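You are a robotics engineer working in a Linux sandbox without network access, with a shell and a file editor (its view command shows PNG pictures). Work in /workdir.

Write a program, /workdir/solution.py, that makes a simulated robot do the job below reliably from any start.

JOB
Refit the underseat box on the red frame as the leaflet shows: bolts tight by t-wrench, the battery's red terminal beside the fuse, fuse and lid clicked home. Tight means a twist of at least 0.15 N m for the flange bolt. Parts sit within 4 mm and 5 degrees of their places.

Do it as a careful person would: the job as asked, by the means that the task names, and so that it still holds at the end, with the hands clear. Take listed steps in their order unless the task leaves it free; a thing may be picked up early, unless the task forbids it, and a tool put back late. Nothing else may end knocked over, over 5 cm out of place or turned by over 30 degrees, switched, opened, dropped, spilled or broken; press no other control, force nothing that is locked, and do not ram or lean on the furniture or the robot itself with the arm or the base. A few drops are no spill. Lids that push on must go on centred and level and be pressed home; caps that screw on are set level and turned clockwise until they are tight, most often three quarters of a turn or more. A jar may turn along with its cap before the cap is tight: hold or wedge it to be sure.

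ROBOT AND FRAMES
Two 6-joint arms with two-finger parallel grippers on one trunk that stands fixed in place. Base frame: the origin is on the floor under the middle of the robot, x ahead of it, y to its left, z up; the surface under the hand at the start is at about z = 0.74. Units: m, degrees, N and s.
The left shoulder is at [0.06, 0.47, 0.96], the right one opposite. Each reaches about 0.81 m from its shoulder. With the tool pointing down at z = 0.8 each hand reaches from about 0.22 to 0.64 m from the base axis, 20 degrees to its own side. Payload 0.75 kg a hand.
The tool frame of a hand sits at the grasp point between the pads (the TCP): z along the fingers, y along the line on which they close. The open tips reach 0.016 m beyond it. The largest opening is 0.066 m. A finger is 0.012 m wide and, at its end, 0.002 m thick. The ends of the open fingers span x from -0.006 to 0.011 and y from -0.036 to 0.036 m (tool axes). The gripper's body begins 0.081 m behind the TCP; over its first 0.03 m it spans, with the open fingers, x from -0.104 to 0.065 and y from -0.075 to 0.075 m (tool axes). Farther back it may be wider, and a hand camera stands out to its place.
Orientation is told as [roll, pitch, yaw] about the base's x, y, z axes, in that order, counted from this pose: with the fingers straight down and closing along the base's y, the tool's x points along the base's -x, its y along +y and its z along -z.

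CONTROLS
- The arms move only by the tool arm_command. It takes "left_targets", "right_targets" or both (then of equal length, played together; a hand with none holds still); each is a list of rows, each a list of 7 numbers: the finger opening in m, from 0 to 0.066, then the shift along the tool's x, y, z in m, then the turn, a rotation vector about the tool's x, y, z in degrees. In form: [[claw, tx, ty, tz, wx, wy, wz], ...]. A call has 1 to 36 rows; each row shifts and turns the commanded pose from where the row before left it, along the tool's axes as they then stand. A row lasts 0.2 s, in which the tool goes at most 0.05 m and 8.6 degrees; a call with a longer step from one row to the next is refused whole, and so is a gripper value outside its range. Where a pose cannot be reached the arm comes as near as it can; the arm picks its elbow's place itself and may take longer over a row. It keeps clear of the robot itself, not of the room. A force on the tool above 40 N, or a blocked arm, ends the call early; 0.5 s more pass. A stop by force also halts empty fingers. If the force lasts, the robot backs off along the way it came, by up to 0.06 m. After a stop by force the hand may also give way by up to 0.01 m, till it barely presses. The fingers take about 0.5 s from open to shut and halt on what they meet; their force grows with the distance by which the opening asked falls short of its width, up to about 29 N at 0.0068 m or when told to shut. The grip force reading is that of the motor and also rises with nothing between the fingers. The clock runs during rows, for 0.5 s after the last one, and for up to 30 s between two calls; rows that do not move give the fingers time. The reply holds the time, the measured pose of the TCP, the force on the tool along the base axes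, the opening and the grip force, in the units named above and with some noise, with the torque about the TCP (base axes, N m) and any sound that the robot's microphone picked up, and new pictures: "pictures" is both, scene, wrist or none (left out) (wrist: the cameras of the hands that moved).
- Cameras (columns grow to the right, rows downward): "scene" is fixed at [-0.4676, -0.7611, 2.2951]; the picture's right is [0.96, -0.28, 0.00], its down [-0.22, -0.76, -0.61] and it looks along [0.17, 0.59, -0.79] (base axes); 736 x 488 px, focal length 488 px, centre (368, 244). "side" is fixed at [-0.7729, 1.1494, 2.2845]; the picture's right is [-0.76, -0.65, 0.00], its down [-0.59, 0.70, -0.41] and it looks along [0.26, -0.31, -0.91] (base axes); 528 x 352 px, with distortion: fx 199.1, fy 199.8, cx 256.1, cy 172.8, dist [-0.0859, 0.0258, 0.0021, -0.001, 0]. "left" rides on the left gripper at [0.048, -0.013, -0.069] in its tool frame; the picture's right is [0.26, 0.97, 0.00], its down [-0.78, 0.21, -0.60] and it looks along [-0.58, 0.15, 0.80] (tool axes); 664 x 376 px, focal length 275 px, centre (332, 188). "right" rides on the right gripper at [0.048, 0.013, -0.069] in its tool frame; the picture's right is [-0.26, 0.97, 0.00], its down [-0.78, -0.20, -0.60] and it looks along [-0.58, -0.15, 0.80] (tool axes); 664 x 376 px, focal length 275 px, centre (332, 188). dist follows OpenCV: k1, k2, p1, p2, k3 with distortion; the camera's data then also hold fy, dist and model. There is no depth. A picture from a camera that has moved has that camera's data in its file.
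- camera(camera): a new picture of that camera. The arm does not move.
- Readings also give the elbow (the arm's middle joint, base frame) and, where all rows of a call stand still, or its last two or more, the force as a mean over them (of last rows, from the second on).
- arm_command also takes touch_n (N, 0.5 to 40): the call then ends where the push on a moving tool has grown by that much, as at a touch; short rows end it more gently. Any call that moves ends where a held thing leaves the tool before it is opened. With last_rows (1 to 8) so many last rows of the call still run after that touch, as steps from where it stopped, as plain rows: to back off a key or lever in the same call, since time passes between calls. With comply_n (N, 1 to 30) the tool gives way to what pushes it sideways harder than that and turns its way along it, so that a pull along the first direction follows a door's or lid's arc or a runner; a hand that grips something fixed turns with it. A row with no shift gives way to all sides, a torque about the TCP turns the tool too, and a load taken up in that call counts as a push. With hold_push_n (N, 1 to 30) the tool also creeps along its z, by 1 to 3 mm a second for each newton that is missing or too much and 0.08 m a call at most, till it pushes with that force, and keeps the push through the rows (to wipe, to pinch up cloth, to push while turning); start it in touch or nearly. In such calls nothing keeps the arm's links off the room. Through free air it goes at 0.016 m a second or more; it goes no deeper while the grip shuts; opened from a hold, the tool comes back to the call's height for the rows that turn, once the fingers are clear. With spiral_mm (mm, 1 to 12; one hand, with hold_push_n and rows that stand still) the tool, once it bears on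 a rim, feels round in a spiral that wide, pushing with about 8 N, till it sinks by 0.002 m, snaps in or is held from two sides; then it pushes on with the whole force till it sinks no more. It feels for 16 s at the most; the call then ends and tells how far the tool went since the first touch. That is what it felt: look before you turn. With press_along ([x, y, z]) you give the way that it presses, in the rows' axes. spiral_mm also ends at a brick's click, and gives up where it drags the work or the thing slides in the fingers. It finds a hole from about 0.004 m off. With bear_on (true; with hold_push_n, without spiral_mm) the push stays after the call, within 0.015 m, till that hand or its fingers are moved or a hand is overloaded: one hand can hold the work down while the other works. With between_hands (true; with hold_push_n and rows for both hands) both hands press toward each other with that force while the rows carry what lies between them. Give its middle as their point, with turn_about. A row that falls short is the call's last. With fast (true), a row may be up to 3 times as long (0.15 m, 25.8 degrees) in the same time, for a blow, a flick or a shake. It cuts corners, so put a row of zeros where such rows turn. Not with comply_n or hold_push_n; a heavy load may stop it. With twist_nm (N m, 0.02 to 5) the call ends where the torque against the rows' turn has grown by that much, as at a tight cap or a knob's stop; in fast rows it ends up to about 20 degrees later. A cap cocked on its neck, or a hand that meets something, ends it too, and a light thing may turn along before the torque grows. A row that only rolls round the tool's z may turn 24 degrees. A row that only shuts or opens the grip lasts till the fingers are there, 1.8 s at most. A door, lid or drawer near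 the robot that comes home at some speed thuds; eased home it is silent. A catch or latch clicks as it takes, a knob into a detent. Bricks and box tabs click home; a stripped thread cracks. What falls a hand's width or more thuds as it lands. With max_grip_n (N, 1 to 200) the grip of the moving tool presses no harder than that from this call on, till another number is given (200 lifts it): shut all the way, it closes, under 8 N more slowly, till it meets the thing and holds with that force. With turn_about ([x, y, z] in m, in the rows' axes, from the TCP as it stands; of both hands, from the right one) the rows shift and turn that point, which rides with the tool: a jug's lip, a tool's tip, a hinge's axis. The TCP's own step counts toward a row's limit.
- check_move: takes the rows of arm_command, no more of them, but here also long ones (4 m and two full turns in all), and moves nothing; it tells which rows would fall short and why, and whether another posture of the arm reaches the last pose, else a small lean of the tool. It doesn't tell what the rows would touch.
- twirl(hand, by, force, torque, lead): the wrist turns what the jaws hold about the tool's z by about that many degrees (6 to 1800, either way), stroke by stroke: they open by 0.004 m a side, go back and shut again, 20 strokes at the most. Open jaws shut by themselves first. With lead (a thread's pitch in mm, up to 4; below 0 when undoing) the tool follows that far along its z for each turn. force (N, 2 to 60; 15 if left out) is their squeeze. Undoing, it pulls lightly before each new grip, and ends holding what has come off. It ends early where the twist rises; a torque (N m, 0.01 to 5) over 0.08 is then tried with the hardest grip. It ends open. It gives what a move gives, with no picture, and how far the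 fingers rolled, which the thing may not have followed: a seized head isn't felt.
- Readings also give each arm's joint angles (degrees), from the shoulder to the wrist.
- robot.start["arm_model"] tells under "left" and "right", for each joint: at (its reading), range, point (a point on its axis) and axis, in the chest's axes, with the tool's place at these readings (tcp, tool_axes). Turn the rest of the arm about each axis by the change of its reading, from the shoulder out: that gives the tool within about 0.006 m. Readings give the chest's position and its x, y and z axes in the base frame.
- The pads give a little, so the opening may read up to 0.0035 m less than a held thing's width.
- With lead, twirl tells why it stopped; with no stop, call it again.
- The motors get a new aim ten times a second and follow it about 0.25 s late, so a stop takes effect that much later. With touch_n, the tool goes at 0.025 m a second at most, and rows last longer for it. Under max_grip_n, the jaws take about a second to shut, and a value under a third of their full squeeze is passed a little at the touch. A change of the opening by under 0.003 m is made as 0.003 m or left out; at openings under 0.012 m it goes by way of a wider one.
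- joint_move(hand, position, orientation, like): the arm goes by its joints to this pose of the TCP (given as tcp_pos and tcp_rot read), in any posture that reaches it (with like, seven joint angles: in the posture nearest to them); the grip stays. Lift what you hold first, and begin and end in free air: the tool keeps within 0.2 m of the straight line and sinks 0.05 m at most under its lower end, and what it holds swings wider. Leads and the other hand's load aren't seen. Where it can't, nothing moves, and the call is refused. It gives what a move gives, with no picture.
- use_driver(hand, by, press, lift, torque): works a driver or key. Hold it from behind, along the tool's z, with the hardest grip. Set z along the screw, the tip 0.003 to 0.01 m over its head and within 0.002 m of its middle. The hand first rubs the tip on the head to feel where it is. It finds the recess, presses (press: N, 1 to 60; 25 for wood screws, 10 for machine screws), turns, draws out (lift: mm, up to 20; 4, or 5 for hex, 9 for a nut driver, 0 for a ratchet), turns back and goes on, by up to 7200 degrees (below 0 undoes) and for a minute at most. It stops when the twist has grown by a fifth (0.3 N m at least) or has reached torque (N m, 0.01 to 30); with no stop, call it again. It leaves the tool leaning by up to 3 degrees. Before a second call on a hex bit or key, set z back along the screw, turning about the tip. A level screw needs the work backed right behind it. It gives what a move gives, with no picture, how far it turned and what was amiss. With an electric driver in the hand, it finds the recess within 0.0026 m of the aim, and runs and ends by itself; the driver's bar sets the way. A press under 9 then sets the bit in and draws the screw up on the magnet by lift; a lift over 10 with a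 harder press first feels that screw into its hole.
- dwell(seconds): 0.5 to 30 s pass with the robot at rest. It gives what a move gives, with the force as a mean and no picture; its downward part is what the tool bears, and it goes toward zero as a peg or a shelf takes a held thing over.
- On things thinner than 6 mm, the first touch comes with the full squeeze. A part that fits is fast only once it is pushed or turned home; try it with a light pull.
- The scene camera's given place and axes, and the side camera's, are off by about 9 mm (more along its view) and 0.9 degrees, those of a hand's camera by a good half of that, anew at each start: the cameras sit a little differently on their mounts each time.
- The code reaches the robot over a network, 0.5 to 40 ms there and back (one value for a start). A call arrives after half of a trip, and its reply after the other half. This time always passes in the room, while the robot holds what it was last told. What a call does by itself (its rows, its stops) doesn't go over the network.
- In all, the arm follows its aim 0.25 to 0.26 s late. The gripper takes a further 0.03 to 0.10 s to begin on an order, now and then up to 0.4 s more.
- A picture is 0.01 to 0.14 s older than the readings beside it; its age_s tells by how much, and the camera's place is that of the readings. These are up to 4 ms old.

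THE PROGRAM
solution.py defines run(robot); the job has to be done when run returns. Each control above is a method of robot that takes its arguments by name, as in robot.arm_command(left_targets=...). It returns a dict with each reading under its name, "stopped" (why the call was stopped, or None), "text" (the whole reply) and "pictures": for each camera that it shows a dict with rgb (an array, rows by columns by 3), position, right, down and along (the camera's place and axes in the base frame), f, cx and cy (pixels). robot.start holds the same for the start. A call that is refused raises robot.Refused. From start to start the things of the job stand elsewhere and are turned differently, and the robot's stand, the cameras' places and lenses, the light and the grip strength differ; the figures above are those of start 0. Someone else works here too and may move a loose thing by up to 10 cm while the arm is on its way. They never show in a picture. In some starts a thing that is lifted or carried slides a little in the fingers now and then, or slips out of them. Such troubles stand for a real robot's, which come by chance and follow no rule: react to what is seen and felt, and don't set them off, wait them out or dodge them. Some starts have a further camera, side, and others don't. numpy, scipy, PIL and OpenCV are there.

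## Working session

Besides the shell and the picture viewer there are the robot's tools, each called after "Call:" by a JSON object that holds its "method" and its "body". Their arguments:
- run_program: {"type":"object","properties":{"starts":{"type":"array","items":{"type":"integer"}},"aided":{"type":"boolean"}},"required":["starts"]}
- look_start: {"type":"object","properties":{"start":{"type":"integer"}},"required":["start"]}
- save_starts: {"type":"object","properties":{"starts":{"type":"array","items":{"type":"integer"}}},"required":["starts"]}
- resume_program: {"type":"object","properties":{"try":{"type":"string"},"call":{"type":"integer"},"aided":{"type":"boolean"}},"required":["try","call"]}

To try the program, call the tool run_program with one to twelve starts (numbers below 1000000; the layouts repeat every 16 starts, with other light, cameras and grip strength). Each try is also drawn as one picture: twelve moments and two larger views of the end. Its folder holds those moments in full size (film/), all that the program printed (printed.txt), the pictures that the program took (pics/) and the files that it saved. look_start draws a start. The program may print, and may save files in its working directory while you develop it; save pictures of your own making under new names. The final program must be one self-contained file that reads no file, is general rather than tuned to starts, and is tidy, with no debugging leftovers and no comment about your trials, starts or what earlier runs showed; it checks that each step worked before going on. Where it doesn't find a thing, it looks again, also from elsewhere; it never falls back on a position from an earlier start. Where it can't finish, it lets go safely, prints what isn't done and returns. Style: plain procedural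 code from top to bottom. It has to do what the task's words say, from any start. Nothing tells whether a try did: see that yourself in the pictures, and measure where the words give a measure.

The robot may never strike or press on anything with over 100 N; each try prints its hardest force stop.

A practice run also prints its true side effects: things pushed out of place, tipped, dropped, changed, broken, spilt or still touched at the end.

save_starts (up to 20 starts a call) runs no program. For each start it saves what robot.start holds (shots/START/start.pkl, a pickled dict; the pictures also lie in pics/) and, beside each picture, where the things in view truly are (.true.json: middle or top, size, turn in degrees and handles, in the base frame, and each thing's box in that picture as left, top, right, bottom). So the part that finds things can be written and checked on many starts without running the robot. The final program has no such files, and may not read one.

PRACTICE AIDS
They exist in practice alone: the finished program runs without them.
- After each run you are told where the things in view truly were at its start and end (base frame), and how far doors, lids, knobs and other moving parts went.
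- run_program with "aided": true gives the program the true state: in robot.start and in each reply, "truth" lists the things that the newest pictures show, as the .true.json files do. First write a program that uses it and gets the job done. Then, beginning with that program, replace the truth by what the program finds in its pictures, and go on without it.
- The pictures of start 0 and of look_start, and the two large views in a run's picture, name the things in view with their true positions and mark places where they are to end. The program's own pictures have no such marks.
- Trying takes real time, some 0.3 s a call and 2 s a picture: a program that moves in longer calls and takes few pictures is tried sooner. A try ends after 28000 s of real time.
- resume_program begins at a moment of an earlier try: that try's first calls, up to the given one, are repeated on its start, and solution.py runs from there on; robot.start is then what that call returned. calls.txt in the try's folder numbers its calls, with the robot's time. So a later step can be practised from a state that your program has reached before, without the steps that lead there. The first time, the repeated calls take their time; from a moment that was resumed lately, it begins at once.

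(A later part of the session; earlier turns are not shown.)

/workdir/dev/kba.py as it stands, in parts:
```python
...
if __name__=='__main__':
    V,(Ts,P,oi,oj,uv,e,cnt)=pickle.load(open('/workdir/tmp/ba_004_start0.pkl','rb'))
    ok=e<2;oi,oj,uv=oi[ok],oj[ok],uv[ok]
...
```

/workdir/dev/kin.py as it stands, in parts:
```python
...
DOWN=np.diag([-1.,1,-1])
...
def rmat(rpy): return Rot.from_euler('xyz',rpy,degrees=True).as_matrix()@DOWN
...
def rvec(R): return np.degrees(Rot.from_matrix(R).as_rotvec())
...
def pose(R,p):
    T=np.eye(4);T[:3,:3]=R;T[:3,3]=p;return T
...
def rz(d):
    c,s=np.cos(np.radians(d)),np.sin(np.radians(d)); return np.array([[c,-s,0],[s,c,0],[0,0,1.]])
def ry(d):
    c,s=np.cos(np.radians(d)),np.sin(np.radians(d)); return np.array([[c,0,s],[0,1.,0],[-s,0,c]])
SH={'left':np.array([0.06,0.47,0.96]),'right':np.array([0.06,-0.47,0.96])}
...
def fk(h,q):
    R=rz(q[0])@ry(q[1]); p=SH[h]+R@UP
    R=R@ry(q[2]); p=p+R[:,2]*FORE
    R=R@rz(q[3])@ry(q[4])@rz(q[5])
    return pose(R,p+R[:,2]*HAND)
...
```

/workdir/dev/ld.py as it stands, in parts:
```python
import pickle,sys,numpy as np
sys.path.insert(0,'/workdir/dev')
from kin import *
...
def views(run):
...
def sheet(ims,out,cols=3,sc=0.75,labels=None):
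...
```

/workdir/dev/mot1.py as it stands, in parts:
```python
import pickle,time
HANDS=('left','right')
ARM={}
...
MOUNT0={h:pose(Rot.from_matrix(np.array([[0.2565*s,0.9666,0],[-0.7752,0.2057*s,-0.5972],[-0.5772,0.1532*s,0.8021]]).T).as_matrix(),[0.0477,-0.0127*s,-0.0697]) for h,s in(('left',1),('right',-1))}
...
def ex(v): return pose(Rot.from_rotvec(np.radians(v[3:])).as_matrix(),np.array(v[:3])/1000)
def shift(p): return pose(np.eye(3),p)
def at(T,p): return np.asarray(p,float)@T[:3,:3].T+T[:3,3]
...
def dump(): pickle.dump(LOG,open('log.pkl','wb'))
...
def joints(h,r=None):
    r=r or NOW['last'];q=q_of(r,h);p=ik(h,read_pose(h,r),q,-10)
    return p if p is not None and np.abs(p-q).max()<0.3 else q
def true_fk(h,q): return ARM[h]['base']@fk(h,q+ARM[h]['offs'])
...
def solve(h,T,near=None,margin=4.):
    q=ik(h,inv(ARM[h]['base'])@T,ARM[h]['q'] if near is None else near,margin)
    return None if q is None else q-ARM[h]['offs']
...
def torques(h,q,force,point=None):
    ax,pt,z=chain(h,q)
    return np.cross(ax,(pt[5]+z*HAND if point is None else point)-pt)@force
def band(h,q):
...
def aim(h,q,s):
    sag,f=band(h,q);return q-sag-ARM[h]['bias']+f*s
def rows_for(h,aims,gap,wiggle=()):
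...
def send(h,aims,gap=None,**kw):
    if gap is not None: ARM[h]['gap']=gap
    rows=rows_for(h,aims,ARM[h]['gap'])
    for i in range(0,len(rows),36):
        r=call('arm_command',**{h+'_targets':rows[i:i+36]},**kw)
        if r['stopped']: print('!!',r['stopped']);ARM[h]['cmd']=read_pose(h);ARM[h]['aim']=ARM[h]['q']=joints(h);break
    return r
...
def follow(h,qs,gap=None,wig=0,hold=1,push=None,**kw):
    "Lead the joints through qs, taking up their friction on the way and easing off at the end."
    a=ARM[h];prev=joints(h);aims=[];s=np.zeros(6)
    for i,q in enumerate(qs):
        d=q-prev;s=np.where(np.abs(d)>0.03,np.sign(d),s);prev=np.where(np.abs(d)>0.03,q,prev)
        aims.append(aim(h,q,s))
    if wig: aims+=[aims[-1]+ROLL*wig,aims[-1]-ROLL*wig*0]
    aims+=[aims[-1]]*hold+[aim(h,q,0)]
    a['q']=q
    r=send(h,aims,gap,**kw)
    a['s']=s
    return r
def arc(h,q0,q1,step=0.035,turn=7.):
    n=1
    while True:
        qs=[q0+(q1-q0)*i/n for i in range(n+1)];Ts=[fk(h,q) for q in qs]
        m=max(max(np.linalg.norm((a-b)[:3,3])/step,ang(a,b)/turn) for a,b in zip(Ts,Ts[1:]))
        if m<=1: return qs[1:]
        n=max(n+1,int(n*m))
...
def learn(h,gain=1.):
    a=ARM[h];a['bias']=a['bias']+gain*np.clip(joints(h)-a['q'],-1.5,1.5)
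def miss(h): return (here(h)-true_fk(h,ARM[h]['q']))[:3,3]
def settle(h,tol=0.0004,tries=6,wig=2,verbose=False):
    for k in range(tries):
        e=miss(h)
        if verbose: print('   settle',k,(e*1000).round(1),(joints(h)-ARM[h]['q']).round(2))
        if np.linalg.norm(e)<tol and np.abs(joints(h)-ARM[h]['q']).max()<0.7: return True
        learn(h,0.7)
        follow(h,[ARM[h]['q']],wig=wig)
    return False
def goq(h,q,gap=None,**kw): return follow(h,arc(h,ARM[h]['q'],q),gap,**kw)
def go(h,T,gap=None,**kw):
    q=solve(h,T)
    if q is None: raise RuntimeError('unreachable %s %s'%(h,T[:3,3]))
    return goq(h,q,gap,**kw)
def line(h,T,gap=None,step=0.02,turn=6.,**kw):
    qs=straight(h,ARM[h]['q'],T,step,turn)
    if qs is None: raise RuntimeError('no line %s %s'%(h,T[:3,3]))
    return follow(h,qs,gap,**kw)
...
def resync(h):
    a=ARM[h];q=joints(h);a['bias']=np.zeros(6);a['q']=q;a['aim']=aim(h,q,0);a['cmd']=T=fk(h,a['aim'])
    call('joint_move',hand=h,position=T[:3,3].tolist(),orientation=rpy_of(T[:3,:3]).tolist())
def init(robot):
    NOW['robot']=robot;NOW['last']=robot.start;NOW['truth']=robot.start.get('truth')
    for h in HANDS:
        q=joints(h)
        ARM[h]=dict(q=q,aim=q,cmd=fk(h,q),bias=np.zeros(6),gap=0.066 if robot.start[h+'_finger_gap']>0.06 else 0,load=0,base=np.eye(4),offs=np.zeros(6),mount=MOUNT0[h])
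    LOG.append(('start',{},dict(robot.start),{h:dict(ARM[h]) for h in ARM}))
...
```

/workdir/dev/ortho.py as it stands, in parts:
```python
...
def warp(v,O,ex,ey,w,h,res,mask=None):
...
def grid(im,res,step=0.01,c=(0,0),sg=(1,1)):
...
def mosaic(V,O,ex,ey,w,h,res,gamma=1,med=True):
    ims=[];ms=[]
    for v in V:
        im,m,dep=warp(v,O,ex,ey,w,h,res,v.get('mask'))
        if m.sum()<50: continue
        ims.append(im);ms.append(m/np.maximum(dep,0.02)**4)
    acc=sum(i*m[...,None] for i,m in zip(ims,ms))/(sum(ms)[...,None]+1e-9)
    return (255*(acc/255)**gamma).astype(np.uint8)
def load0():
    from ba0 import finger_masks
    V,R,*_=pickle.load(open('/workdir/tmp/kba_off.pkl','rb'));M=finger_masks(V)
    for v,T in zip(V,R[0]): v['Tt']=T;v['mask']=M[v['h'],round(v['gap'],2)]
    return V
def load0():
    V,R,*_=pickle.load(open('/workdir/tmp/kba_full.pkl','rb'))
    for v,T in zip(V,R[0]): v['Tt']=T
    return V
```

Call:
{"method": "run_program", "body": {"starts": [0], "aided": true}}

```text
start 0: the program ran to its end; ended at 109 s after 79 calls; force stops 0; side effects: none; picture: runs/012_start0/film.png
truly, at the start (base frame, m): underseat box middle [0.55, -0.319, 0.795], turned -29.0 degrees; slim battery middle [0.544, 0.352, 0.787], turned -114.0 degrees; flange bolt middle [0.442, 0.474, 0.747], turned -140.0 degrees; flange bolt middle [0.388, 0.484, 0.755], turned -108.0 degrees; flange bolt middle [0.429, 0.415, 0.747], turned 37.0 degrees; fuse block middle [0.307, 0.223, 0.748], turned -166.0 degrees; battery lid middle [0.597, 0.506, 0.749], turned 169.0 degrees; short t-wrench middle [0.395, 0.54, 0.83], turned 0.0 degrees; leaflet middle [0.794, 0.387, 0.873], turned -88.0 degrees
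truly, at the end (base frame, m): underseat box middle [0.55, -0.319, 0.795], turned -29.0 degrees; slim battery middle [0.544, 0.352, 0.787], turned -114.0 degrees; flange bolt middle [0.442, 0.474, 0.747], turned -140.0 degrees; flange bolt middle [0.388, 0.484, 0.755], turned -108.0 degrees; flange bolt middle [0.429, 0.415, 0.747], turned 37.0 degrees; flange bolt middle [0.363, 0.324, 0.755], turned 79.0 degrees; fuse block middle [0.307, 0.223, 0.748], turned -166.0 degrees; battery lid middle [0.597, 0.506, 0.749], turned 169.0 degrees; short t-wrench middle [0.395, 0.54, 0.83], turned 0.0 degrees; leaflet middle [0.794, 0.387, 0.873], turned -88.0 degrees
 [-0.1 -0.2 -2.2] [ 0.4 -0.  -0.4 -0.1  0.3  2.6]
y 4.50 [0.2 2.6 2.3] [-0.1 -0.2 -2.2] [ 0.4 -0.  -0.5 -0.1  0.3  2.6]
y 4.75 [0.3 2.7 2.3] [-0.1 -0.2 -2.2] [ 0.4 -0.  -0.5 -0.1  0.4  2.6]
y 5.00 [0.3 2.7 2.3] [-0.1 -0.2 -2.2] [ 0.4 -0.  -0.5 -0.1  0.4  2.6]
y 5.25 [0.3 2.7 2.3] [-0.1 -0.2 -2.2] [ 0.4 -0.  -0.5 -0.1  0.4  2.6]
y 5.50 [0.3 2.7 2.4] [-0.1 -0.2 -2.1] [ 0.4 -0.  -0.5 -0.1  0.4  2.6]
y 5.75 [0.6 3.6 2.6] [-0.1 -0.2 -2.2] [ 0.5 -0.  -0.5 -0.1  0.4  2.7]
y 6.00 [0.7 3.6 2.5] [-0.1 -0.2 -2.2] [ 0.5 -0.  -0.5 -0.1  0.4  2.7]
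y 6.25 [0.7 3.7 2.5] [-0.1 -0.2 -2.2] [ 0.5 -0.  -0.5 -0.1  0.4  2.7]
y 6.50 [0.5 4.7 2.6] [-0.1 -0.2 -2.2] [ 0.6 -0.  -0.5 -0.1  0.4  2.9]
y 6.75 [0.5 4.7 2.5] [-0.1 -0.1 -2.2] [ 0.6 -0.  -0.5 -0.1  0.4  2.9]
y 7.00 [0.4 4.8 2.4] [-0.1 -0.1 -2.2] [ 0.6 -0.  -0.4 -0.1  0.3  2.9]
y 7.25 [0.4 4.8 2.4] [-0.1 -0.1 -2.2] [ 0.7 -0.  -0.5 -0.1  0.4  2.9]
y 7.50 [0.4 4.8 2.4] [-0.1 -0.1 -2.2] [ 0.7 -0.  -0.5 -0.1  0.4  2.9]
y 7.75 [0.4 4.9 2.4] [-0.1 -0.1 -2.2] [ 0.7 -0.  -0.5 -0.1  0.4  2.9]
y 8.00 [0.4 4.9 2.5] [-0.1 -0.1 -2.2] [ 0.7 -0.  -0.5 -0.1  0.4  2.9]
rx 0.1 [0.4 4.9 2.4] [-0.1 -0.1 -2.2] [ 0.7 -0.  -0.5 -0.1  0.4  2.9]
rx 0.2 [0.4 5.  2.4] [-0.1 -0.1 -2.2] [ 0.7 -0.  -0.5 -0.1  0.4  2.9]
rx 0.3 [0.4 5.  2.4] [-0.1 -0.1 -2.2] [ 0.7 -0.  -0.5 -0.1  0.4  2.9]
rx 0.4 [1.  5.1 2.4] [-0.3 -0.2 -2.2] [ 0.8 -0.  -0.5 -0.3  0.2  3. ]
rx 0.5 [0.9 5.2 2.3] [-0.3 -0.2 -2.2] [ 0.8 -0.  -0.4 -0.3  0.2  3. ]
rx 0.6 [0.9 5.2 2.2] [-0.3 -0.2 -2.2] [ 0.8 -0.  -0.4 -0.3  0.2  3. ]
rx 0.7 [0.9 5.6 1.9] [-0.3 -0.2 -2.2] [ 0.9 -0.  -0.3 -0.3  0.1  3.1]
rx 0.8 [0.9 5.6 1.5] [-0.4 -0.2 -2.2] [ 0.9 -0.  -0.3 -0.4  0.1  3.1]
rx 0.9 [1.3 5.5 1.4] [-0.7 -0.4 -2.2] [ 1.  -0.  -0.3 -0.7 -0.   3.3]
rx 1.0 [1.3 5.5 1.4] [-0.7 -0.3 -2.2] [ 1.  -0.  -0.3 -0.7 -0.   3.3]
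rx 1.1 [0.6 5.6 1.5] [-0.9 -0.1 -2.3] [ 1.1 -0.  -0.3 -0.9  0.2  3.4]
rx 1.2 [0.7 5.6 1.6] [-0.9 -0.2 -2.3] [ 1.1 -0.  -0.3 -0.9  0.2  3.4]
rx 1.3 [0.4 4.7 1.7] [-1.1 -0.2 -2.3] [ 1.1 -0.  -0.3 -1.1  0.2  3.4]
rx 1.4 [0.3 4.7 1.7] [-1.1 -0.2 -2.3] [ 1.2 -0.  -0.3 -1.1  0.2  3.4]
rx 1.5 [0.3 4.8 1.7] [-1.1 -0.2 -2.3] [ 1.2 -0.  -0.3 -1.1  0.2  3.4]
rx 1.6 [0.3 4.9 1.8] [-1.4 -0.2 -2.3] [ 1.3 -0.  -0.3 -1.4  0.2  3.5]
rx 1.7 [0.4 4.9 1.8] [-1.4 -0.2 -2.3] [ 1.3 -0.  -0.3 -1.4  0.2  3.5]
rx 1.8 [0.8 5.  1.7] [-1.7 -0.3 -2.3] [ 1.4 -0.1 -0.2 -1.7 -0.   3.6]
rx 1.9 [0.7 5.  1.7] [-1.7 -0.3 -2.3] [ 1.4 -0.1 -0.2 -1.7 -0.   3.6]
rx 2.0 [0.4 4.9 1.8] [-1.8 -0.3 -2.3] [ 1.5 -0.  -0.2 -1.8  0.1  3.7]
```

```bash
cd /workdir; head -40 runs/012_start0/printed.txt
```

```text
a [ 0.1 -0.1  0.5] [ 0.  -0.1  0. ] [ 0.  -0.1  0.  -0.  -0.   0. ]
roll 0.1 [ 0.1 -0.1  0.5] [ 0.  -0.2  0. ] [ 0.  -0.1  0.  -0.  -0.   0. ]
roll 0.2 [ 0.1 -0.1  0.6] [ 0.  -0.2  0. ] [ 0.  -0.1  0.  -0.  -0.   0. ]
roll 0.3 [ 0.1 -0.1  0.6] [ 0.  -0.2  0. ] [ 0.  -0.1  0.   0.1 -0.   0. ]
roll 0.4 [ 0.1 -0.1  0.7] [ 0.  -0.2  0. ] [ 0.  -0.1  0.   0.1 -0.   0. ]
roll 0.5 [ 0.1 -0.1  0.7] [ 0.  -0.2  0. ] [ 0.  -0.1  0.   0.1 -0.   0. ]
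roll 0.6 [ 0.1 -0.1  0.8] [ 0.  -0.2  0. ] [ 0.  -0.1  0.   0.1 -0.   0. ]
roll 0.7 [ 0.1 -0.8  0.7] [-0.2 -0.2 -0.5] [ 0.  -0.1  0.  -0.2 -0.   0.5]
roll 0.8 [-0.3 -0.3  0.8] [-0.1 -0.1 -0.8] [ 0.  -0.1  0.  -0.1  0.1  0.9]
roll 0.9 [-0.2 -0.3  0.9] [-0.1 -0.1 -0.8] [ 0.  -0.1 -0.1 -0.   0.1  0.9]
roll 1.0 [-0.2 -0.3  1.1] [-0.  -0.1 -0.8] [ 0.  -0.1 -0.1 -0.   0.1  0.9]
roll 1.1 [-0.1 -0.3  1.2] [-0.  -0.1 -0.8] [ 0.  -0.1 -0.1 -0.   0.2  0.9]
roll 1.2 [-0.3 -0.4  1.3] [-0.  -0.1 -0.8] [ 0.  -0.1 -0.2 -0.   0.2  0.9]
roll 1.3 [-0.3 -0.4  1.4] [-0.  -0.1 -0.9] [ 0.  -0.1 -0.2 -0.   0.2  0.9]
roll 1.4 [ 0.  -0.3  1.4] [-0.  -0.2 -1.2] [ 0.  -0.1 -0.2 -0.   0.1  1.2]
roll 1.5 [ 0.  -0.3  1.3] [-0.  -0.2 -1.2] [ 0.  -0.1 -0.1 -0.   0.1  1.2]
roll 1.6 [ 0.6 -0.3  1.5] [-0.  -0.3 -1.3] [ 0.  -0.1 -0.1 -0.  -0.1  1.3]
roll 1.7 [0.6 0.1 1.6] [ 0.1 -0.3 -1.7] [ 0.  -0.1 -0.1  0.1 -0.1  1.7]
roll 1.8 [0.3 0.1 1.6] [ 0.1 -0.3 -1.7] [ 0.  -0.1 -0.1  0.1 -0.   1.7]
roll 1.9 [0.3 0.1 1.8] [ 0.1 -0.3 -1.7] [ 0.  -0.1 -0.2  0.1 -0.   1.7]
roll 2.0 [0.4 0.1 1.9] [ 0.1 -0.3 -1.7] [ 0.  -0.1 -0.2  0.1  0.1  1.7]
roll 2.1 [-0.1  0.1  2. ] [ 0.1 -0.2 -2. ] [ 0.  -0.1 -0.2  0.1  0.2  2. ]
roll 2.2 [-0.1 -0.1  2.2] [-0.  -0.2 -2.1] [ 0.  -0.1 -0.3 -0.   0.2  2.1]
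roll 2.3 [ 0.  -0.1  2.3] [-0.  -0.2 -2.1] [ 0.  -0.1 -0.3 -0.   0.3  2.1]
roll 2.4 [ 0.1 -0.1  2.5] [-0.  -0.2 -2.1] [ 0.  -0.1 -0.3 -0.   0.3  2.1]
y 0.25 [ 0.2 -0.2  2.5] [-0.  -0.2 -2.1] [ 0.  -0.1 -0.4 -0.   0.3  2.1]
y 0.50 [ 0.3 -0.2  2.6] [-0.  -0.2 -2.1] [ 0.  -0.  -0.4 -0.   0.3  2.1]
y 0.75 [ 0.4 -0.2  2.7] [-0.  -0.2 -2.1] [ 0.  -0.  -0.4 -0.   0.3  2.1]
y 1.00 [ 0.4 -0.2  2.7] [-0.  -0.2 -2.2] [ 0.  -0.  -0.4 -0.   0.3  2.2]
y 1.25 [ 0.4 -0.2  2.6] [-0.  -0.2 -2.2] [ 0.  -0.  -0.4 -0.   0.3  2.2]
y 1.50 [ 0.4 -0.2  2.6] [-0.  -0.2 -2.2] [ 0.  -0.  -0.4 -0.   0.3  2.2]
y 1.75 [ 0.4 -0.1  2.6] [-0.  -0.2 -2.2] [ 0.  -0.  -0.4 -0.   0.3  2.2]
y 2.00 [0.2 0.7 2.7] [-0.  -0.2 -2.2] [ 0.1 -0.  -0.5 -0.   0.3  2.3]
y 2.25 [0.2 0.7 2.7] [-0.  -0.2 -2.2] [ 0.1 -0.  -0.5 -0.   0.3  2.3]
y 2.50 [0.5 1.5 2.6] [-0.  -0.2 -2.2] [ 0.2 -0.  -0.5 -0.   0.3  2.4]
y 2.75 [0.4 1.5 2.5] [-0.  -0.2 -2.2] [ 0.2 -0.  -0.4 -0.   0.3  2.5]
y 3.00 [0.4 1.6 2.4] [-0.1 -0.2 -2.2] [ 0.2 -0.  -0.4 -0.1  0.3  2.5]
y 3.25 [0.3 1.6 2.2] [-0.1 -0.1 -2.2] [ 0.2 -0.  -0.4 -0.1  0.3  2.5]
y 3.50 [0.1 2.5 2.1] [-0.1 -0.1 -2.2] [ 0.3 -0.  -0.4 -0.1  0.3  2.6]
y 3.75 [0.2 2.5 2.1] [-0.1 -0.1 -2.2] [ 0.4 -0.  -0.4 -0.1  0.3  2.6]
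```

```bash
cd /workdir
python3 - <<'E'
s=open('dev/mot1.py').read()
i=s.index('def settle');j=s.index('def goq')
s=s[:i]+'''def settle(h,tol=0.0004,tries=8,weight=(1,1,0.5),point=(0,0,0.012),goal=None,verbose=False):
    "Bring a point of the tool to its goal by small pushes on two joints at a time."
    a=ARM[h];W=np.array(weight,float);k=np.full(6,0.55)
    goal=at(true_fk(h,a['q']),point) if goal is None else goal
    for i in range(tries+1):
        q=joints(h);p=at(true_fk(h,q),point);e=(goal-p)*W
        if verbose: print('   settle',i,((p-goal)*1000).round(1),(q-a['q']).round(2))
        if np.linalg.norm(e)<tol or i==tries: break
        J=np.radians(np.array([torques(h,q,u,p) for u in np.diag(W)]))
        best=None
        for S in [list(c) for n in(1,2,3) for c in combinations(range(5),n)]:
            d=np.linalg.solve(J[:,S].T@J[:,S]+0.0006**2*np.eye(len(S)),J[:,S].T@e)
            cost=np.sum((e-J[:,S]@d)**2)+0.0006**2*d@d+sum((0.0002,0.00035,0.0003,0.0002,0.0002)[j]**2 for j in S)
            if best is None or cost<best[0]: best=cost,S,d
        dq=np.zeros(6);dq[best[1]]=best[2]
        send(h,[aim(h,q+dq,np.sign(dq)*k)]*2+[aim(h,q+dq,0)])
        for j in best[1]:
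            done=(joints(h)-q)[j]/dq[j]
            if done<0.5: k[j]+=0.25
            elif done>1.5: k[j]-=0.2
    a['q']=q
    return np.linalg.norm(e)<tol
'''+s[j:]
s=s.replace('import pickle,time','import pickle,time\nfrom itertools import combinations')
s=s.replace("aims.append(aim(h,q,s))","aims.append(aim(h,q,s*0.85))")
open('dev/mot1.py','w').write(s)
E
cat > dev/e4.py <<'E'
def run(robot):
    init(robot)
    rng=np.random.default_rng(3)
    np.set_printoptions(suppress=True,linewidth=200)
    try:
        for h in HANDS: resync(h)
        go('right',pose(rmat([0,0,0]),[0.35,-0.45,1.08]))
        h='left';s=1;k=0
        while k<16:
            T=pose(rz(rng.uniform(-80,30)*s)@ry(-rng.uniform(0,70))@DOWN@rz(rng.uniform(-90,90)),[rng.uniform(.35,.6),s*rng.uniform(.1,.42),rng.uniform(0.98,1.0)])
            q=solve(h,T,margin=10)
            if q is None or abs(q[3])>100 or q[4]<15 or q[2]<28: continue
            if min(fk(h,t)[2,3] for t in arc(h,ARM[h]['q'],q))<0.97: continue
            k+=1
            goq(h,q);print(' far',(miss(h)*1000).round(1),ARM[h]['bias'].round(2));learn(h,0.25)
            line(h,shift([0,0,-0.02])@T,step=0.006);learn(h,0.15)
            settle(h,0.0004,8,verbose=True)
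            q=ARM[h]['q']+[0,0.5,0,0,0,0]
            follow(h,[q]);print(' J2 only',(miss(h)*1000).round(1))
    finally: dump()
E
cat dev/kin.py dev/mot1.py dev/e4.py > solution.py
```

```text
(no output)
```

Call:
{"method": "run_program", "body": {"starts": [0], "aided": true}}

```text
start 0: the program ran to its end; ended at 214 s after 147 calls; force stops 0; side effects: none; picture: runs/013_start0/film.png
truly, at the start (base frame, m): underseat box middle [0.55, -0.319, 0.795], turned -29.0 degrees; slim battery middle [0.544, 0.352, 0.787], turned -114.0 degrees; flange bolt middle [0.442, 0.474, 0.747], turned -140.0 degrees; flange bolt middle [0.388, 0.484, 0.755], turned -108.0 degrees; flange bolt middle [0.429, 0.415, 0.747], turned 37.0 degrees; fuse block middle [0.307, 0.223, 0.748], turned -166.0 degrees; battery lid middle [0.597, 0.506, 0.749], turned 169.0 degrees; short t-wrench middle [0.395, 0.54, 0.83], turned 0.0 degrees; leaflet middle [0.794, 0.387, 0.873], turned -88.0 degrees
truly, at the end (base frame, m): underseat box middle [0.55, -0.319, 0.795], turned -29.0 degrees; slim battery middle [0.544, 0.352, 0.787], turned -114.0 degrees; flange bolt middle [0.442, 0.474, 0.747], turned -140.0 degrees; flange bolt middle [0.388, 0.484, 0.755], turned -108.0 degrees; flange bolt middle [0.429, 0.415, 0.747], turned 37.0 degrees; fuse block middle [0.307, 0.223, 0.748], turned -166.0 degrees; battery lid middle [0.597, 0.506, 0.749], turned 169.0 degrees; coolant bottle middle [0.382, -0.657, 1.059], turned 176.0 degrees; lid middle [0.243, -0.661, 1.121], turned 177.0 degrees; leaflet middle [0.794, 0.387, 0.873], turned -88.0 degrees; motor oil bottle middle [0.094, -0.655, 1.059], turned -180.0 degrees; short t-wrench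 middle [0.395, 0.54, 0.83], turned 0.0 degrees; motor oil bottle middle [-0.044, -0.655, 1.059], turned 177.0 degrees
0.3 -0.4  1. ] [-0.07 -0.1   0.11 -1.02 -0.11  0.91]
   settle 7 [ 1.   1.7 -1. ] [-0.04 -0.09  0.32 -0.55 -0.71  0.28]
   settle 8 [-1.2 -0.1 -0.8] [-0.38 -0.14  0.36 -0.57 -0.74  0.31]
 J2 only [-0.4  0.5  2.9]
 far [-0.8 -0.6  1. ] [ 0.03  0.19 -0.43  0.36  0.17 -0.35]
   settle 0 [-0.5  0.1  1.3] [ 0.   -0.17  0.03 -0.07  0.09  0.22]
   settle 1 [-0.4  0.1  1.3] [ 0.01 -0.23  0.12 -0.06 -0.04  0.2 ]
   settle 2 [-0.1 -0.2  1.2] [ 0.01 -0.16  0.04 -0.08 -0.06  0.51]
   settle 3 [ 0.  -0.2 -1.3] [ 0.08  0.14 -0.   -0.21 -0.05  0.7 ]
   settle 4 [-0.6 -1.5 -1.3] [ 0.05  0.08  0.07 -0.52 -0.23  1.11]
   settle 5 [-0.5 -1.1  0. ] [ 0.13 -0.15  0.2  -0.61 -0.35  1.3 ]
   settle 6 [-1.  -0.9 -0.1] [ 0.16 -0.13  0.16 -0.74 -0.16  1.48]
   settle 7 [ 0.4 -0.1 -0.2] [ 0.42 -0.15  0.22 -0.94 -0.43  1.75]
   settle 8 [-0.1  0.1 -0.4] [ 0.41 -0.11  0.18 -0.95 -0.24  1.76]
 J2 only [-0.3 -0.4  2.8]
 far [-1.4 -0.8  1.4] [ 0.04  0.17 -0.49  0.25  0.27 -0.23]
   settle 0 [-0.7  0.2 -0.6] [ 0.02 -0.12  0.3  -0.13 -0.13  0.44]
   settle 1 [ 0.2 -0.7 -0.6] [ 0.01 -0.03  0.17 -0.13 -0.35  0.69]
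   settle 2 [ 0.2 -0.7 -0.5] [ 0.01 -0.03  0.15 -0.13 -0.33  0.7 ]
   settle 3 [ 0.1 -0.6 -0.7] [ 0.01 -0.07  0.24 -0.13 -0.39  0.69]
   settle 4 [-0.1 -0.4 -0.6] [-0.   -0.06  0.21 -0.09 -0.27  0.69]
   settle 5 [-0.1 -0.4 -0.5] [-0.   -0.06  0.19 -0.09 -0.25  0.7 ]
   settle 6 [-0.1 -0.3 -0.5] [ 0.01 -0.07  0.22 -0.09 -0.26  0.7 ]
 J2 only [ 0.  -0.7  2.3]
 far [ 0.6 -0.7 -1. ] [ 0.02  0.15 -0.52  0.18  0.37 -0.07]
   settle 0 [-0.8 -0.4  0.1] [ 0.04 -0.2   0.2  -0.33 -0.23  0.34]
   settle 1 [-0.5 -1.8  0.1] [ 0.05 -0.23  0.27 -0.58 -0.67  0.48]
   settle 2 [-0.4 -1.3  0.1] [ 0.09 -0.18  0.19 -0.58 -0.51  0.53]
   settle 3 [-0.1 -0.6 -0.1] [ 0.22 -0.2   0.25 -0.62 -0.6   0.67]
   settle 4 [-0.1 -0.6 -0.1] [ 0.22 -0.2   0.25 -0.62 -0.6   0.67]
   settle 5 [-0.2 -0.5 -0.1] [ 0.26 -0.24  0.29 -0.7  -0.64  0.66]
   settle 6 [-0.2 -0.5 -0.2] [ 0.26 -0.23  0.3  -0.69 -0.66  0.66]
   settle 7 [-0.3 -0.5 -0.2] [ 0.25 -0.25  0.32 -0.69 -0.65  0.64]
   settle 8 [-0.1 -0.2 -0.3] [ 0.32 -0.24  0.34 -0.71 -0.69  0.71]
 J2 only [-0.2 -0.9 -0.2]
 far [-0.3  0.2  1.9] [ 0.04  0.16 -0.49  0.1   0.26  0.  ]
   settle 0 [ 0.9 -0.3 -2.3] [ 0.04  0.3  -0.12 -0.09 -0.15  0.12]
   settle 1 [ 0.8 -0.4 -0.4] [ 0.03  0.4  -0.66 -0.08  0.29  0.08]
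   settle 2 [-0.1 -0.1 -2.9] [ 0.02  0.22  0.11 -0.09 -0.08  0.07]
   settle 3 [-0.1 -0.1 -0.7] [ 0.02  0.35 -0.55 -0.08  0.46  0.05]
 J2 only [ 0.9 -0.1 -0.2]
```

```bash
cd /workdir; head -70 runs/013_start0/printed.txt
```

```text
 far [-0.  -1.7  0.4] [0. 0. 0. 0. 0. 0.]
   settle 0 [ 0.1 -0.3  1.7] [ 0.03 -0.14 -0.03 -0.14 -0.02  0.16]
   settle 1 [ 0.1 -0.3  1.7] [ 0.03 -0.14 -0.03 -0.14 -0.02  0.16]
   settle 2 [ 0.2 -0.1  0.7] [ 0.06 -0.13  0.14 -0.16 -0.19  0.23]
 J2 only [0.4 0.3 0.7]
 far [ 1.8  1.  -1.2] [-0.03  0.03 -0.1  -0.03  0.03 -0.06]
   settle 0 [ 0.9 -0.1  0.4] [-0.05  0.07 -0.15  0.26  0.01 -0.14]
   settle 1 [ 0.9 -0.2  0.4] [-0.06  0.09 -0.17  0.27  0.01 -0.15]
   settle 2 [ 0.6 -0.1  0.4] [-0.03  0.06 -0.14  0.16  0.07 -0.07]
   settle 3 [-0.2 -0.   0.5] [-0.12  0.07 -0.21  0.19  0.34 -0.14]
 J2 only [-0.6  0.3 -0.3]
 far [-0.9  0.4  2. ] [ 0.03  0.09 -0.13  0.01 -0.01 -0.01]
   settle 0 [-0.8 -0.6  0.6] [-0.14 -0.12  0.07  0.08  0.06 -0.27]
   settle 1 [-0.6 -0.4  0.8] [-0.11 -0.11  0.02  0.08  0.1  -0.23]
   settle 2 [ 0.4 -0.6  1.2] [-0.11 -0.06 -0.1   0.16 -0.04 -0.27]
   settle 3 [ 0.4 -0.6  1. ] [-0.11 -0.06 -0.07  0.16 -0.07 -0.27]
   settle 4 [-0.5 -0.2 -0. ] [-0.11 -0.12  0.21  0.16 -0.14 -0.28]
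   settle 5 [-0.4 -0.1  0.6] [-0.09 -0.14  0.11  0.15 -0.04 -0.25]
   settle 6 [ 1.1 -0.9  1.4] [-0.06 -0.09 -0.07  0.05 -0.28 -0.04]
   settle 7 [ 0.7 -0.4  1.3] [-0.08 -0.09 -0.06  0.19 -0.15 -0.07]
   settle 8 [ 0.2 -0.1  1. ] [-0.08 -0.1  -0.01  0.21 -0.04 -0.15]
 J2 only [0.5 0.2 0.2]
 far [ 1.7 -0.6  0.1] [ 0.02  0.03 -0.16 -0.01  0.11 -0.02]
   settle 0 [ 1.2 -1.5 -0.2] [ 0.04  0.13 -0.17 -0.02 -0.36  0.16]
   settle 1 [ 1.1 -1.4 -0.3] [ 0.05  0.13 -0.22 -0.17 -0.3   0.29]
   settle 2 [ 1.1 -1.3 -0.4] [ 0.06  0.13 -0.2  -0.15 -0.32  0.27]
   settle 3 [ 0.4 -0.3  0.1] [ 0.02  0.07 -0.14 -0.11 -0.01  0.23]
   settle 4 [ 0.3 -0.2  0.1] [ 0.03  0.05 -0.11 -0.1  -0.01  0.23]
   settle 5 [-0.4 -0.3 -0.9] [ 0.01  0.1  -0.17 -0.56  0.09  0.33]
   settle 6 [-0.3  0.3 -0.3] [ 0.02  0.1  -0.26 -0.55  0.33  0.44]
   settle 7 [-0.2  0.1 -0.2] [ 0.03  0.06 -0.21 -0.47  0.2   0.32]
 J2 only [-0.7 -0.1 -0.3]
 far [-0.6 -1.6 -1.1] [ 0.04  0.11 -0.26  0.02  0.03 -0.06]
   settle 0 [-0.7  0.  -1.9] [-0.08 -0.29  0.94  0.12 -0.56 -0.01]
   settle 1 [-0.4 -0.  -0.9] [-0.04 -0.28  0.7   0.05 -0.43  0.07]
   settle 2 [-0.3 -0.  -0.6] [-0.06 -0.33  0.78  0.14 -0.52  0.04]
   settle 3 [-0.1 -0.3  0.1] [-0.05 -0.26  0.51  0.07 -0.4   0.08]
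 J2 only [ 0.1 -0.   2. ]
 far [ 2.3 -0.  -0.1] [ 0.    0.14 -0.22  0.   -0.01 -0.04]
   settle 0 [0.1 0.5 2.3] [-0.06 -0.16 -0.19  0.29  0.29 -0.25]
   settle 1 [0.2 0.4 2.3] [-0.07 -0.14 -0.22  0.29  0.3  -0.26]
   settle 2 [-0.7  0.7  1.4] [-0.09 -0.06 -0.19  0.32  0.52 -0.33]
   settle 3 [ 0.6 -0.2  1.5] [-0.12 -0.06 -0.17  0.27  0.08 -0.32]
   settle 4 [ 0.5 -0.2  1.5] [-0.12 -0.07 -0.15  0.27  0.07 -0.32]
   settle 5 [ 0.4 -0.2  1.4] [-0.14 -0.08 -0.12  0.3   0.07 -0.45]
   settle 6 [-0.1  0.2 -1.2] [-0.13  0.28 -0.17  0.32  0.31 -0.52]
   settle 7 [-0.1  0.1 -0.7] [-0.12  0.2  -0.16  0.27  0.27 -0.48]
 J2 only [-0.1  0.   1.9]
 far [0.6 0.7 1.1] [ 0.03  0.25 -0.43  0.01  0.13  0.  ]
   settle 0 [-0.7 -1.4  0.1] [-0.24 -0.17  0.18 -0.15 -0.16  0.38]
   settle 1 [-0.9  0.4 -0.1] [-0.08 -0.2   0.15  0.47 -0.05 -0.04]
   settle 2 [-1.   0.3 -0.3] [-0.2  -0.2   0.14  0.78 -0.09 -0.55]
   settle 3 [-0.5  0.1  0.1] [-0.21 -0.24  0.21  0.51 -0.33 -0.17]
   settle 4 [ 0.4 -0.3  0.8] [-0.22 -0.17  0.14  0.14 -0.5   0.38]
   settle 5 [0.3 0.  0.8] [-0.25 -0.23  0.19  0.37 -0.59 -0.  ]
   settle 6 [0.  0.1 0.3] [-0.2  -0.2   0.24  0.29 -0.53  0.12]
 J2 only [-0.5  0.3  0.1]
 far [-1.9 -0.1  1.6] [ 0.01  0.25 -0.5   0.09  0.22 -0.08]
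   settle 0 [-0.7 -0.2  0.2] [-0.04 -0.08  0.1  -0.09  0.02  0.14]
   settle 1 [0.2 0.2 1. ] [ 0.04 -0.14  0.16 -0.35 -0.25  0.76]
   settle 2 [-0.1  0.1  0.9] [ 0.06 -0.12  0.12 -0.46 -0.06  0.93]
   settle 3 [-0.8 -0.4  0.6] [ 0.06 -0.09  0.09 -0.7   0.13  1.49]
   settle 4 [0.1 0.1 0.9] [ 0.11 -0.15  0.27 -0.96 -0.29  2.05]
   settle 5 [ 0.5 -0.1  0.3] [ 0.13 -0.04  0.26 -1.16 -0.41  2.34]
   settle 6 [ 0.4 -0.1  0.3] [ 0.12 -0.06  0.28 -1.16 -0.42  2.34]
   settle 7 [ 0.4 -0.1  0.3] [ 0.12 -0.06  0.28 -1.16 -0.42  2.34]
   settle 8 [0.4 0.  0.3] [ 0.13 -0.07  0.3  -1.18 -0.42  2.36]
 J2 only [0.3 0.3 1.7]
 far [-0.  -1.9 -2. ] [-0.03  0.16 -0.48  0.23  0.32 -0.21]
   settle 0 [ 0.7  2.  -0.2] [ 0.18 -0.09 -0.04  1.3  -0.12 -0.92]
```

```bash
cd /workdir; export OMP_NUM_THREADS=1 OPENBLAS_NUM_THREADS=1; python3 - <<'E'
s=open('dev/mot1.py').read()
s=s.replace("""    a=ARM[h];a['bias']=a['bias']+gain*np.clip(joints(h)-a['q'],-1.5,1.5)""","""    a=ARM[h];a['aim']=a['aim']+gain*np.clip(joints(h)-a['q'],-2.5,2.5);a['cmd']=fk(h,a['aim'])""")
s=s.replace("q-sag-ARM[h]['bias']+f*s","q-sag+f*s")
open('dev/mot1.py','w').write(s)
E
cat > dev/cal0.py <<'E'
import sys;sys.path.insert(0,'/workdir/dev')
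from edgefit import *
exec(open('/workdir/dev/mot1.py').read())
V=load0();out={}
for h in HANDS:
    W=[v for v in V if v['h']==h]
    def mk(x): return shift(SH[h])@ex(x[:6])@shift(-SH[h]),x[6:12],ex(x[12:])@W[0]['M0']
    def res(x):
        B,o,M=mk(x);r=[]
        for v in W:
            T=B@fk(h,v['qs']+o)@M;r+=[(T-v['Tt'])[:3,3]/0.0004,rvec(T[:3,:3]@v['Tt'][:3,:3].T)/0.08]
        return np.r_[np.concatenate(r),x/np.r_[1,1,1,.3,.3,.01,[1.5]*6,5,5,5,.5,.5,.4]]
    r=least_squares(res,np.zeros(18),loss='soft_l1');print(h,r.x.round(2),np.median(abs(r.fun)))
    out[h]=mk(r.x);print(W[0]['M0'],MOUNT0[h])
pickle.dump(out,open('/workdir/tmp/cal0.pkl','wb'))
open('/workdir/dev/c0.py','w').write('CAL0='+repr({h:[a.tolist() for a in out[h]] for h in out})+'''
def cal0():
    for h in HANDS: ARM[h]['base'],ARM[h]['offs'],ARM[h]['mount']=[np.array(a) for a in CAL0[h]]
''')
U=views('004_start0');ims=[]
for h in HANDS:
    for v in [u for u in U if u['h']==h][1:4]:
        g=v['gap'];v['Tt']=out[h][2];print(h,g)
        for s in(-1,1):
            im,_,_=warp(v,[0,s*g/2,0],[1,0,0],[0,0,1],0.04,0.05,0.0002)
            im=(255*(im/255)**0.45).astype(np.uint8)
            ims.append(grid(im,0.0002,0.005))
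sheet(ims,'/workdir/tmp/a.png',6,1.0)
E
python3 dev/cal0.py
```

```text
left [-0.47  0.35 -0.64 -0.07  0.19  0.    0.01 -0.23  0.02 -1.14 -0.66 -0.75 -2.27 -4.91  0.75 -0.29 -0.1  -0.05] 0.39678278971838044
[[ 0.2551 -0.7759 -0.577   0.0479]
 [ 0.9669  0.2045  0.1525 -0.0127]
 [-0.0003 -0.5968  0.8024 -0.0696]
 [ 0.      0.      0.      1.    ]] [[ 0.2565 -0.7753 -0.5772  0.0477]
 [ 0.9665  0.2057  0.1532 -0.0127]
 [-0.     -0.5972  0.8021 -0.0697]
 [ 0.      0.      0.      1.    ]]
right [-0.45 -0.67 -0.66  0.16  0.06 -0.   -1.09 -0.18  0.07  2.28  0.84  0.21 -7.89 -4.44  1.55  0.18 -0.55  0.01] 0.4378148551804413
[[-0.2568 -0.7755 -0.5768  0.0479]
 [ 0.9665 -0.2061 -0.1531  0.0126]
 [-0.0002 -0.5968  0.8024 -0.0693]
 [ 0.      0.      0.      1.    ]] [[-0.2565 -0.7753 -0.5772  0.0477]
 [ 0.9665 -0.2057 -0.1532  0.0127]
 [ 0.     -0.5972  0.8021 -0.0697]
 [ 0.      0.      0.      1.    ]]
left 0.0661
left 0.0399
left 0.0199
right 0.0661
right 0.0399
right 0.0199
```

View /workdir/tmp/a.png

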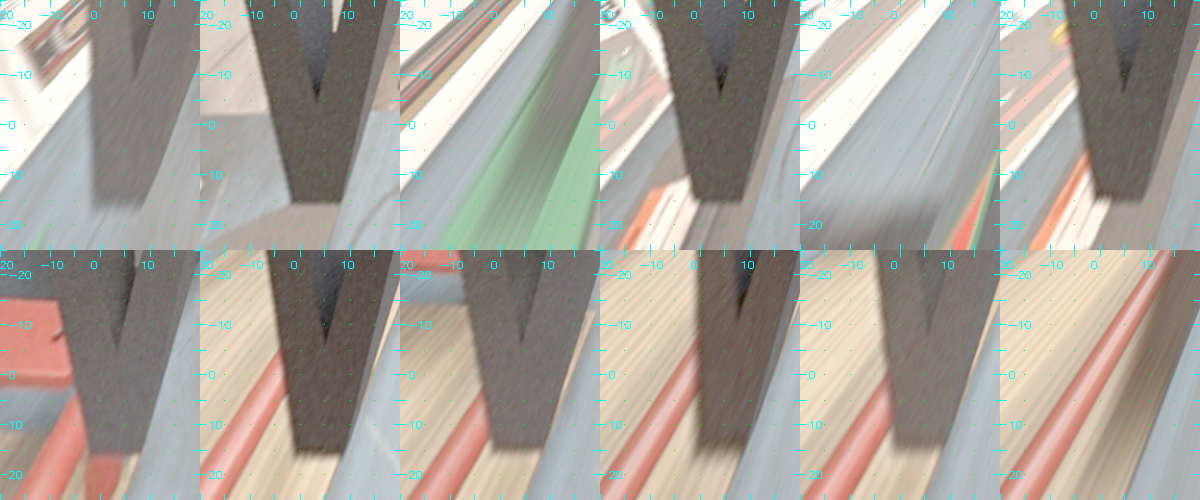

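```bash
cd /workdir; export OMP_NUM_THREADS=1 OPENBLAS_NUM_THREADS=1; cat > dev/truth.py <<'E'
import json,glob,numpy as np
def truth(s):
    out={}
    for f in glob.glob(f'/workdir/shots/{s}/pics/*.true.json'):
        for t in json.load(open(f))['things']: out[(t['name'],tuple(t['centre']))]=t
    return list(out.values())
W=[(.395,.54),(.445,.39),(.445,.39),(.395,.54),(.445,.44),(.495,.49),(.445,.49),(.395,.44),(.345,.49),(.295,.39),(.345,.39),(.395,.44),(.445,.54),(.395,.54),(.395,.34),(.395,.44)]
if __name__=='__main__':
    for s in range(16):
        T=truth(s);print(s,W[s])
        for n in('underseat box','slim battery','battery lid','fuse block','flange bolt'):
            print('    ',n,[(t['centre'],t['yaw'],t['tilt']) for t in T if t['name']==n])
E
python3 dev/truth.py; cat > /tmp/a.py <<'E'
import sys;sys.path.insert(0,'/workdir/dev')
from edgefit import *
V=load0()
ids=best(V,[0.5,-0.3,0.8],4,tilt=(50,90),mg=80)+best(V,[0.5,0.05,0.84],2,tilt=(0,30),mg=80)
sheet([np.rot90((255*(V[i]['rgb']/255)**0.7).astype(np.uint8),2) for i in ids],'/workdir/tmp/a.png',2,1.0,ids)
im=mosaic([v for v in V if v['Tt'][2,3]>1.02],[0.495,0.047,0.845],[0,-1,0],[-1,0,0],0.48,0.32,0.0005)
cv2.imwrite('/workdir/tmp/b.png',grid(im,0.0005,0.01,(0.047,0.495),(-1,-1))[:,:,::-1])
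E
python3 /tmp/a.py
```

```text
0 (0.395, 0.54)
     underseat box [([0.55, -0.319, 0.795], -29.0, 0)]
     slim battery [([0.544, 0.352, 0.787], -114.0, 0)]
     battery lid [([0.597, 0.506, 0.749], 169.0, 0)]
     fuse block [([0.307, 0.223, 0.748], -166.0, 87)]
     flange bolt [([0.442, 0.474, 0.747], -140.0, 106), ([0.388, 0.484, 0.755], -108.0, 100), ([0.429, 0.415, 0.747], 37.0, 106)]
1 (0.445, 0.39)
     underseat box [([0.561, -0.474, 0.795], -5.0, 0)]
     slim battery [([0.625, 0.154, 0.787], 74.0, 0)]
     battery lid [([0.589, 0.307, 0.749], -94.0, 0)]
     fuse block [([0.472, 0.202, 0.753], 7.0, 96)]
     flange bolt [([0.354, 0.322, 0.747], 143.0, 106), ([0.394, 0.195, 0.749], -175.0, 180), ([0.341, 0.216, 0.747], 139.0, 106), ([0.375, 0.156, 0.747], 147.0, 106)]
2 (0.445, 0.39)
     underseat box [([0.626, -0.512, 0.795], 30.0, 0)]
     slim battery [([0.647, 0.164, 0.787], -49.0, 0)]
     battery lid [([0.574, 0.292, 0.749], -92.0, 0)]
     fuse block [([0.352, 0.134, 0.748], -7.0, 87)]
     flange bolt [([0.389, 0.214, 0.746], -146.0, 65), ([0.359, 0.253, 0.747], 128.0, 106), ([0.475, 0.179, 0.747], -126.0, 106), ([0.387, 0.081, 0.747], -46.0, 106)]
3 (0.395, 0.54)
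     underseat box [([0.541, -0.334, 0.795], 166.0, 0)]
     slim battery [([0.627, 0.317, 0.787], -84.0, 0)]
     battery lid [([0.575, 0.446, 0.749], -97.0, 0)]
     fuse block [([0.497, 0.318, 0.748], 175.0, 87)]
     flange bolt [([0.454, 0.346, 0.747], -49.0, 106)]
4 (0.445, 0.44)
     underseat box [([0.699, -0.452, 0.795], -178.0, 0)]
     slim battery [([0.663, 0.227, 0.787], -80.0, 0)]
     battery lid [([0.633, 0.342, 0.749], -94.0, 0)]
     fuse block [([0.352, -0.098, 0.748], -123.0, 87)]
     flange bolt [([0.409, 0.264, 0.755], 166.0, 107), ([0.483, 0.251, 0.747], -37.0, 100), ([0.384, 0.184, 0.747], 22.0, 106)]
5 (0.495, 0.49)
     underseat box [([0.514, -0.381, 0.795], -94.0, 0)]
     slim battery [([0.719, 0.259, 0.787], -122.0, 0)]
     battery lid [([0.651, 0.385, 0.749], -93.0, 0)]
     fuse block [([0.381, 0.125, 0.748], 139.0, 87)]
     flange bolt [([0.482, 0.405, 0.755], 114.0, 100), ([0.531, 0.334, 0.747], -146.0, 106), ([0.401, 0.307, 0.747], 124.0, 106), ([0.452, 0.215, 0.747], -144.0, 106)]
6 (0.445, 0.49)
     underseat box [([0.494, -0.441, 0.795], 26.0, 0)]
     slim battery [([0.635, 0.254, 0.787], -92.0, 0)]
     battery lid [([0.625, 0.407, 0.749], 93.0, 0)]
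     fuse block [([0.501, 0.393, 0.748], -92.0, 87)]
     flange bolt [([0.433, 0.433, 0.755], -62.0, 100), ([0.388, 0.273, 0.749], 158.0, 180), ([0.482, 0.327, 0.747], 84.0, 106), ([0.487, 0.235, 0.747], -132.0, 106)]
7 (0.395, 0.44)
     underseat box [([0.606, -0.415, 0.795], -7.0, 0)]
     slim battery [([0.605, 0.231, 0.787], -91.0, 0)]
     battery lid [([0.617, 0.357, 0.749], -1.0, 0)]
     fuse block [([0.424, 0.314, 0.753], 0.0, 106)]
     flange bolt [([0.369, 0.386, 0.755], 167.0, 106), ([0.322, 0.339, 0.747], 51.0, 106), ([0.431, 0.241, 0.747], 139.0, 106), ([0.523, 0.297, 0.747], 129.0, 106)]
8 (0.345, 0.49)
     underseat box [([0.5, -0.385, 0.795], -77.0, 0)]
     slim battery [([0.521, 0.267, 0.787], -153.0, 0)]
     battery lid [([0.546, 0.447, 0.749], 146.0, 0)]
     fuse block [([0.419, 0.27, 0.748], 106.0, 87)]
     flange bolt [([0.414, 0.345, 0.747], 56.0, 106)]
9 (0.295, 0.39)
     underseat box [([0.579, -0.433, 0.795], -178.0, 0)]
     slim battery [([0.536, 0.149, 0.787], -97.0, 0)]
     battery lid [([0.445, 0.286, 0.749], -90.0, 0)]
     fuse block [([0.465, 0.394, 0.748], 80.0, 87)]
     flange bolt [([0.321, 0.325, 0.75], 29.0, 175), ([0.331, 0.22, 0.746], -38.0, 65), ([0.418, 0.211, 0.747], 86.0, 106), ([0.309, 0.125, 0.747], -130.0, 106)]
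10 (0.345, 0.39)
     underseat box [([0.521, -0.479, 0.795], -136.0, 0)]
     slim battery [([0.514, 0.165, 0.787], -18.0, 0)]
     battery lid [([0.56, 0.34, 0.749], 72.0, 0)]
     fuse block [([0.405, 0.282, 0.748], -127.0, 87)]
     flange bolt [([0.399, 0.213, 0.747], 168.0, 101), ([0.363, 0.265, 0.755], -104.0, 100), ([0.412, 0.188, 0.747], 164.0, 100), ([0.298, 0.242, 0.749], 158.0, 177)]
11 (0.395, 0.44)
     underseat box [([0.428, -0.434, 0.795], 88.0, 0)]
     slim battery [([0.635, 0.206, 0.787], 61.0, 0)]
     battery lid [([0.583, 0.337, 0.749], -90.0, 0)]
     fuse block [([0.307, 0.36, 0.748], -142.0, 87)]
     flange bolt [([0.427, 0.347, 0.746], -48.0, 65), ([0.36, 0.284, 0.755], -17.0, 100), ([0.461, 0.221, 0.747], -127.0, 106), ([0.46, 0.188, 0.747], 104.0, 106)]
12 (0.445, 0.54)
     underseat box [([0.598, -0.349, 0.795], 161.0, 0)]
     slim battery [([0.55, 0.326, 0.787], -111.0, 0)]
     battery lid [([0.586, 0.446, 0.749], -92.0, 0)]
     fuse block [([0.693, 0.316, 0.748], -48.0, 87)]
     flange bolt [([0.457, 0.403, 0.755], 93.0, 100), ([0.363, 0.358, 0.747], 162.0, 106), ([0.394, 0.39, 0.747], -129.0, 99), ([0.356, 0.312, 0.747], -118.0, 106)]
13 (0.395, 0.54)
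     underseat box [([0.468, -0.344, 0.795], -19.0, 0)]
     slim battery [([0.606, 0.329, 0.787], -71.0, 0)]
     battery lid [([0.597, 0.517, 0.749], 160.0, 0)]
     fuse block [([0.518, 0.188, 0.758], 119.0, 87)]
     flange bolt [([0.403, 0.461, 0.755], 101.0, 100), ([0.423, 0.368, 0.749], -1.0, 180), ([0.493, 0.35, 0.747], -136.0, 106), ([0.397, 0.283, 0.747], -118.0, 106)]
14 (0.395, 0.34)
     underseat box [([0.531, -0.471, 0.795], -7.0, 0)]
     slim battery [([0.639, 0.103, 0.787], 13.0, 0)]
     battery lid [([0.61, 0.293, 0.749], 139.0, 0)]
     fuse block [([0.318, 0.099, 0.748], 106.0, 87)]
     flange bolt [([0.432, 0.277, 0.747], 115.0, 100), ([0.438, 0.132, 0.746], 65.0, 65), ([0.517, 0.166, 0.747], 52.0, 106), ([0.389, 0.081, 0.747], 78.0, 100)]
15 (0.395, 0.44)
     underseat box [([0.527, -0.423, 0.795], 178.0, 0)]
     slim battery [([0.595, 0.213, 0.787], 94.0, 0)]
     battery lid [([0.605, 0.358, 0.749], -81.0, 0)]
     fuse block [([0.285, 0.104, 0.748], 148.0, 87)]
     flange bolt [([0.327, 0.301, 0.747], 118.0, 106), ([0.456, 0.285, 0.746], -167.0, 64), ([0.442, 0.234, 0.747], 55.0, 106), ([0.489, 0.187, 0.747], 36.0, 106)]
```

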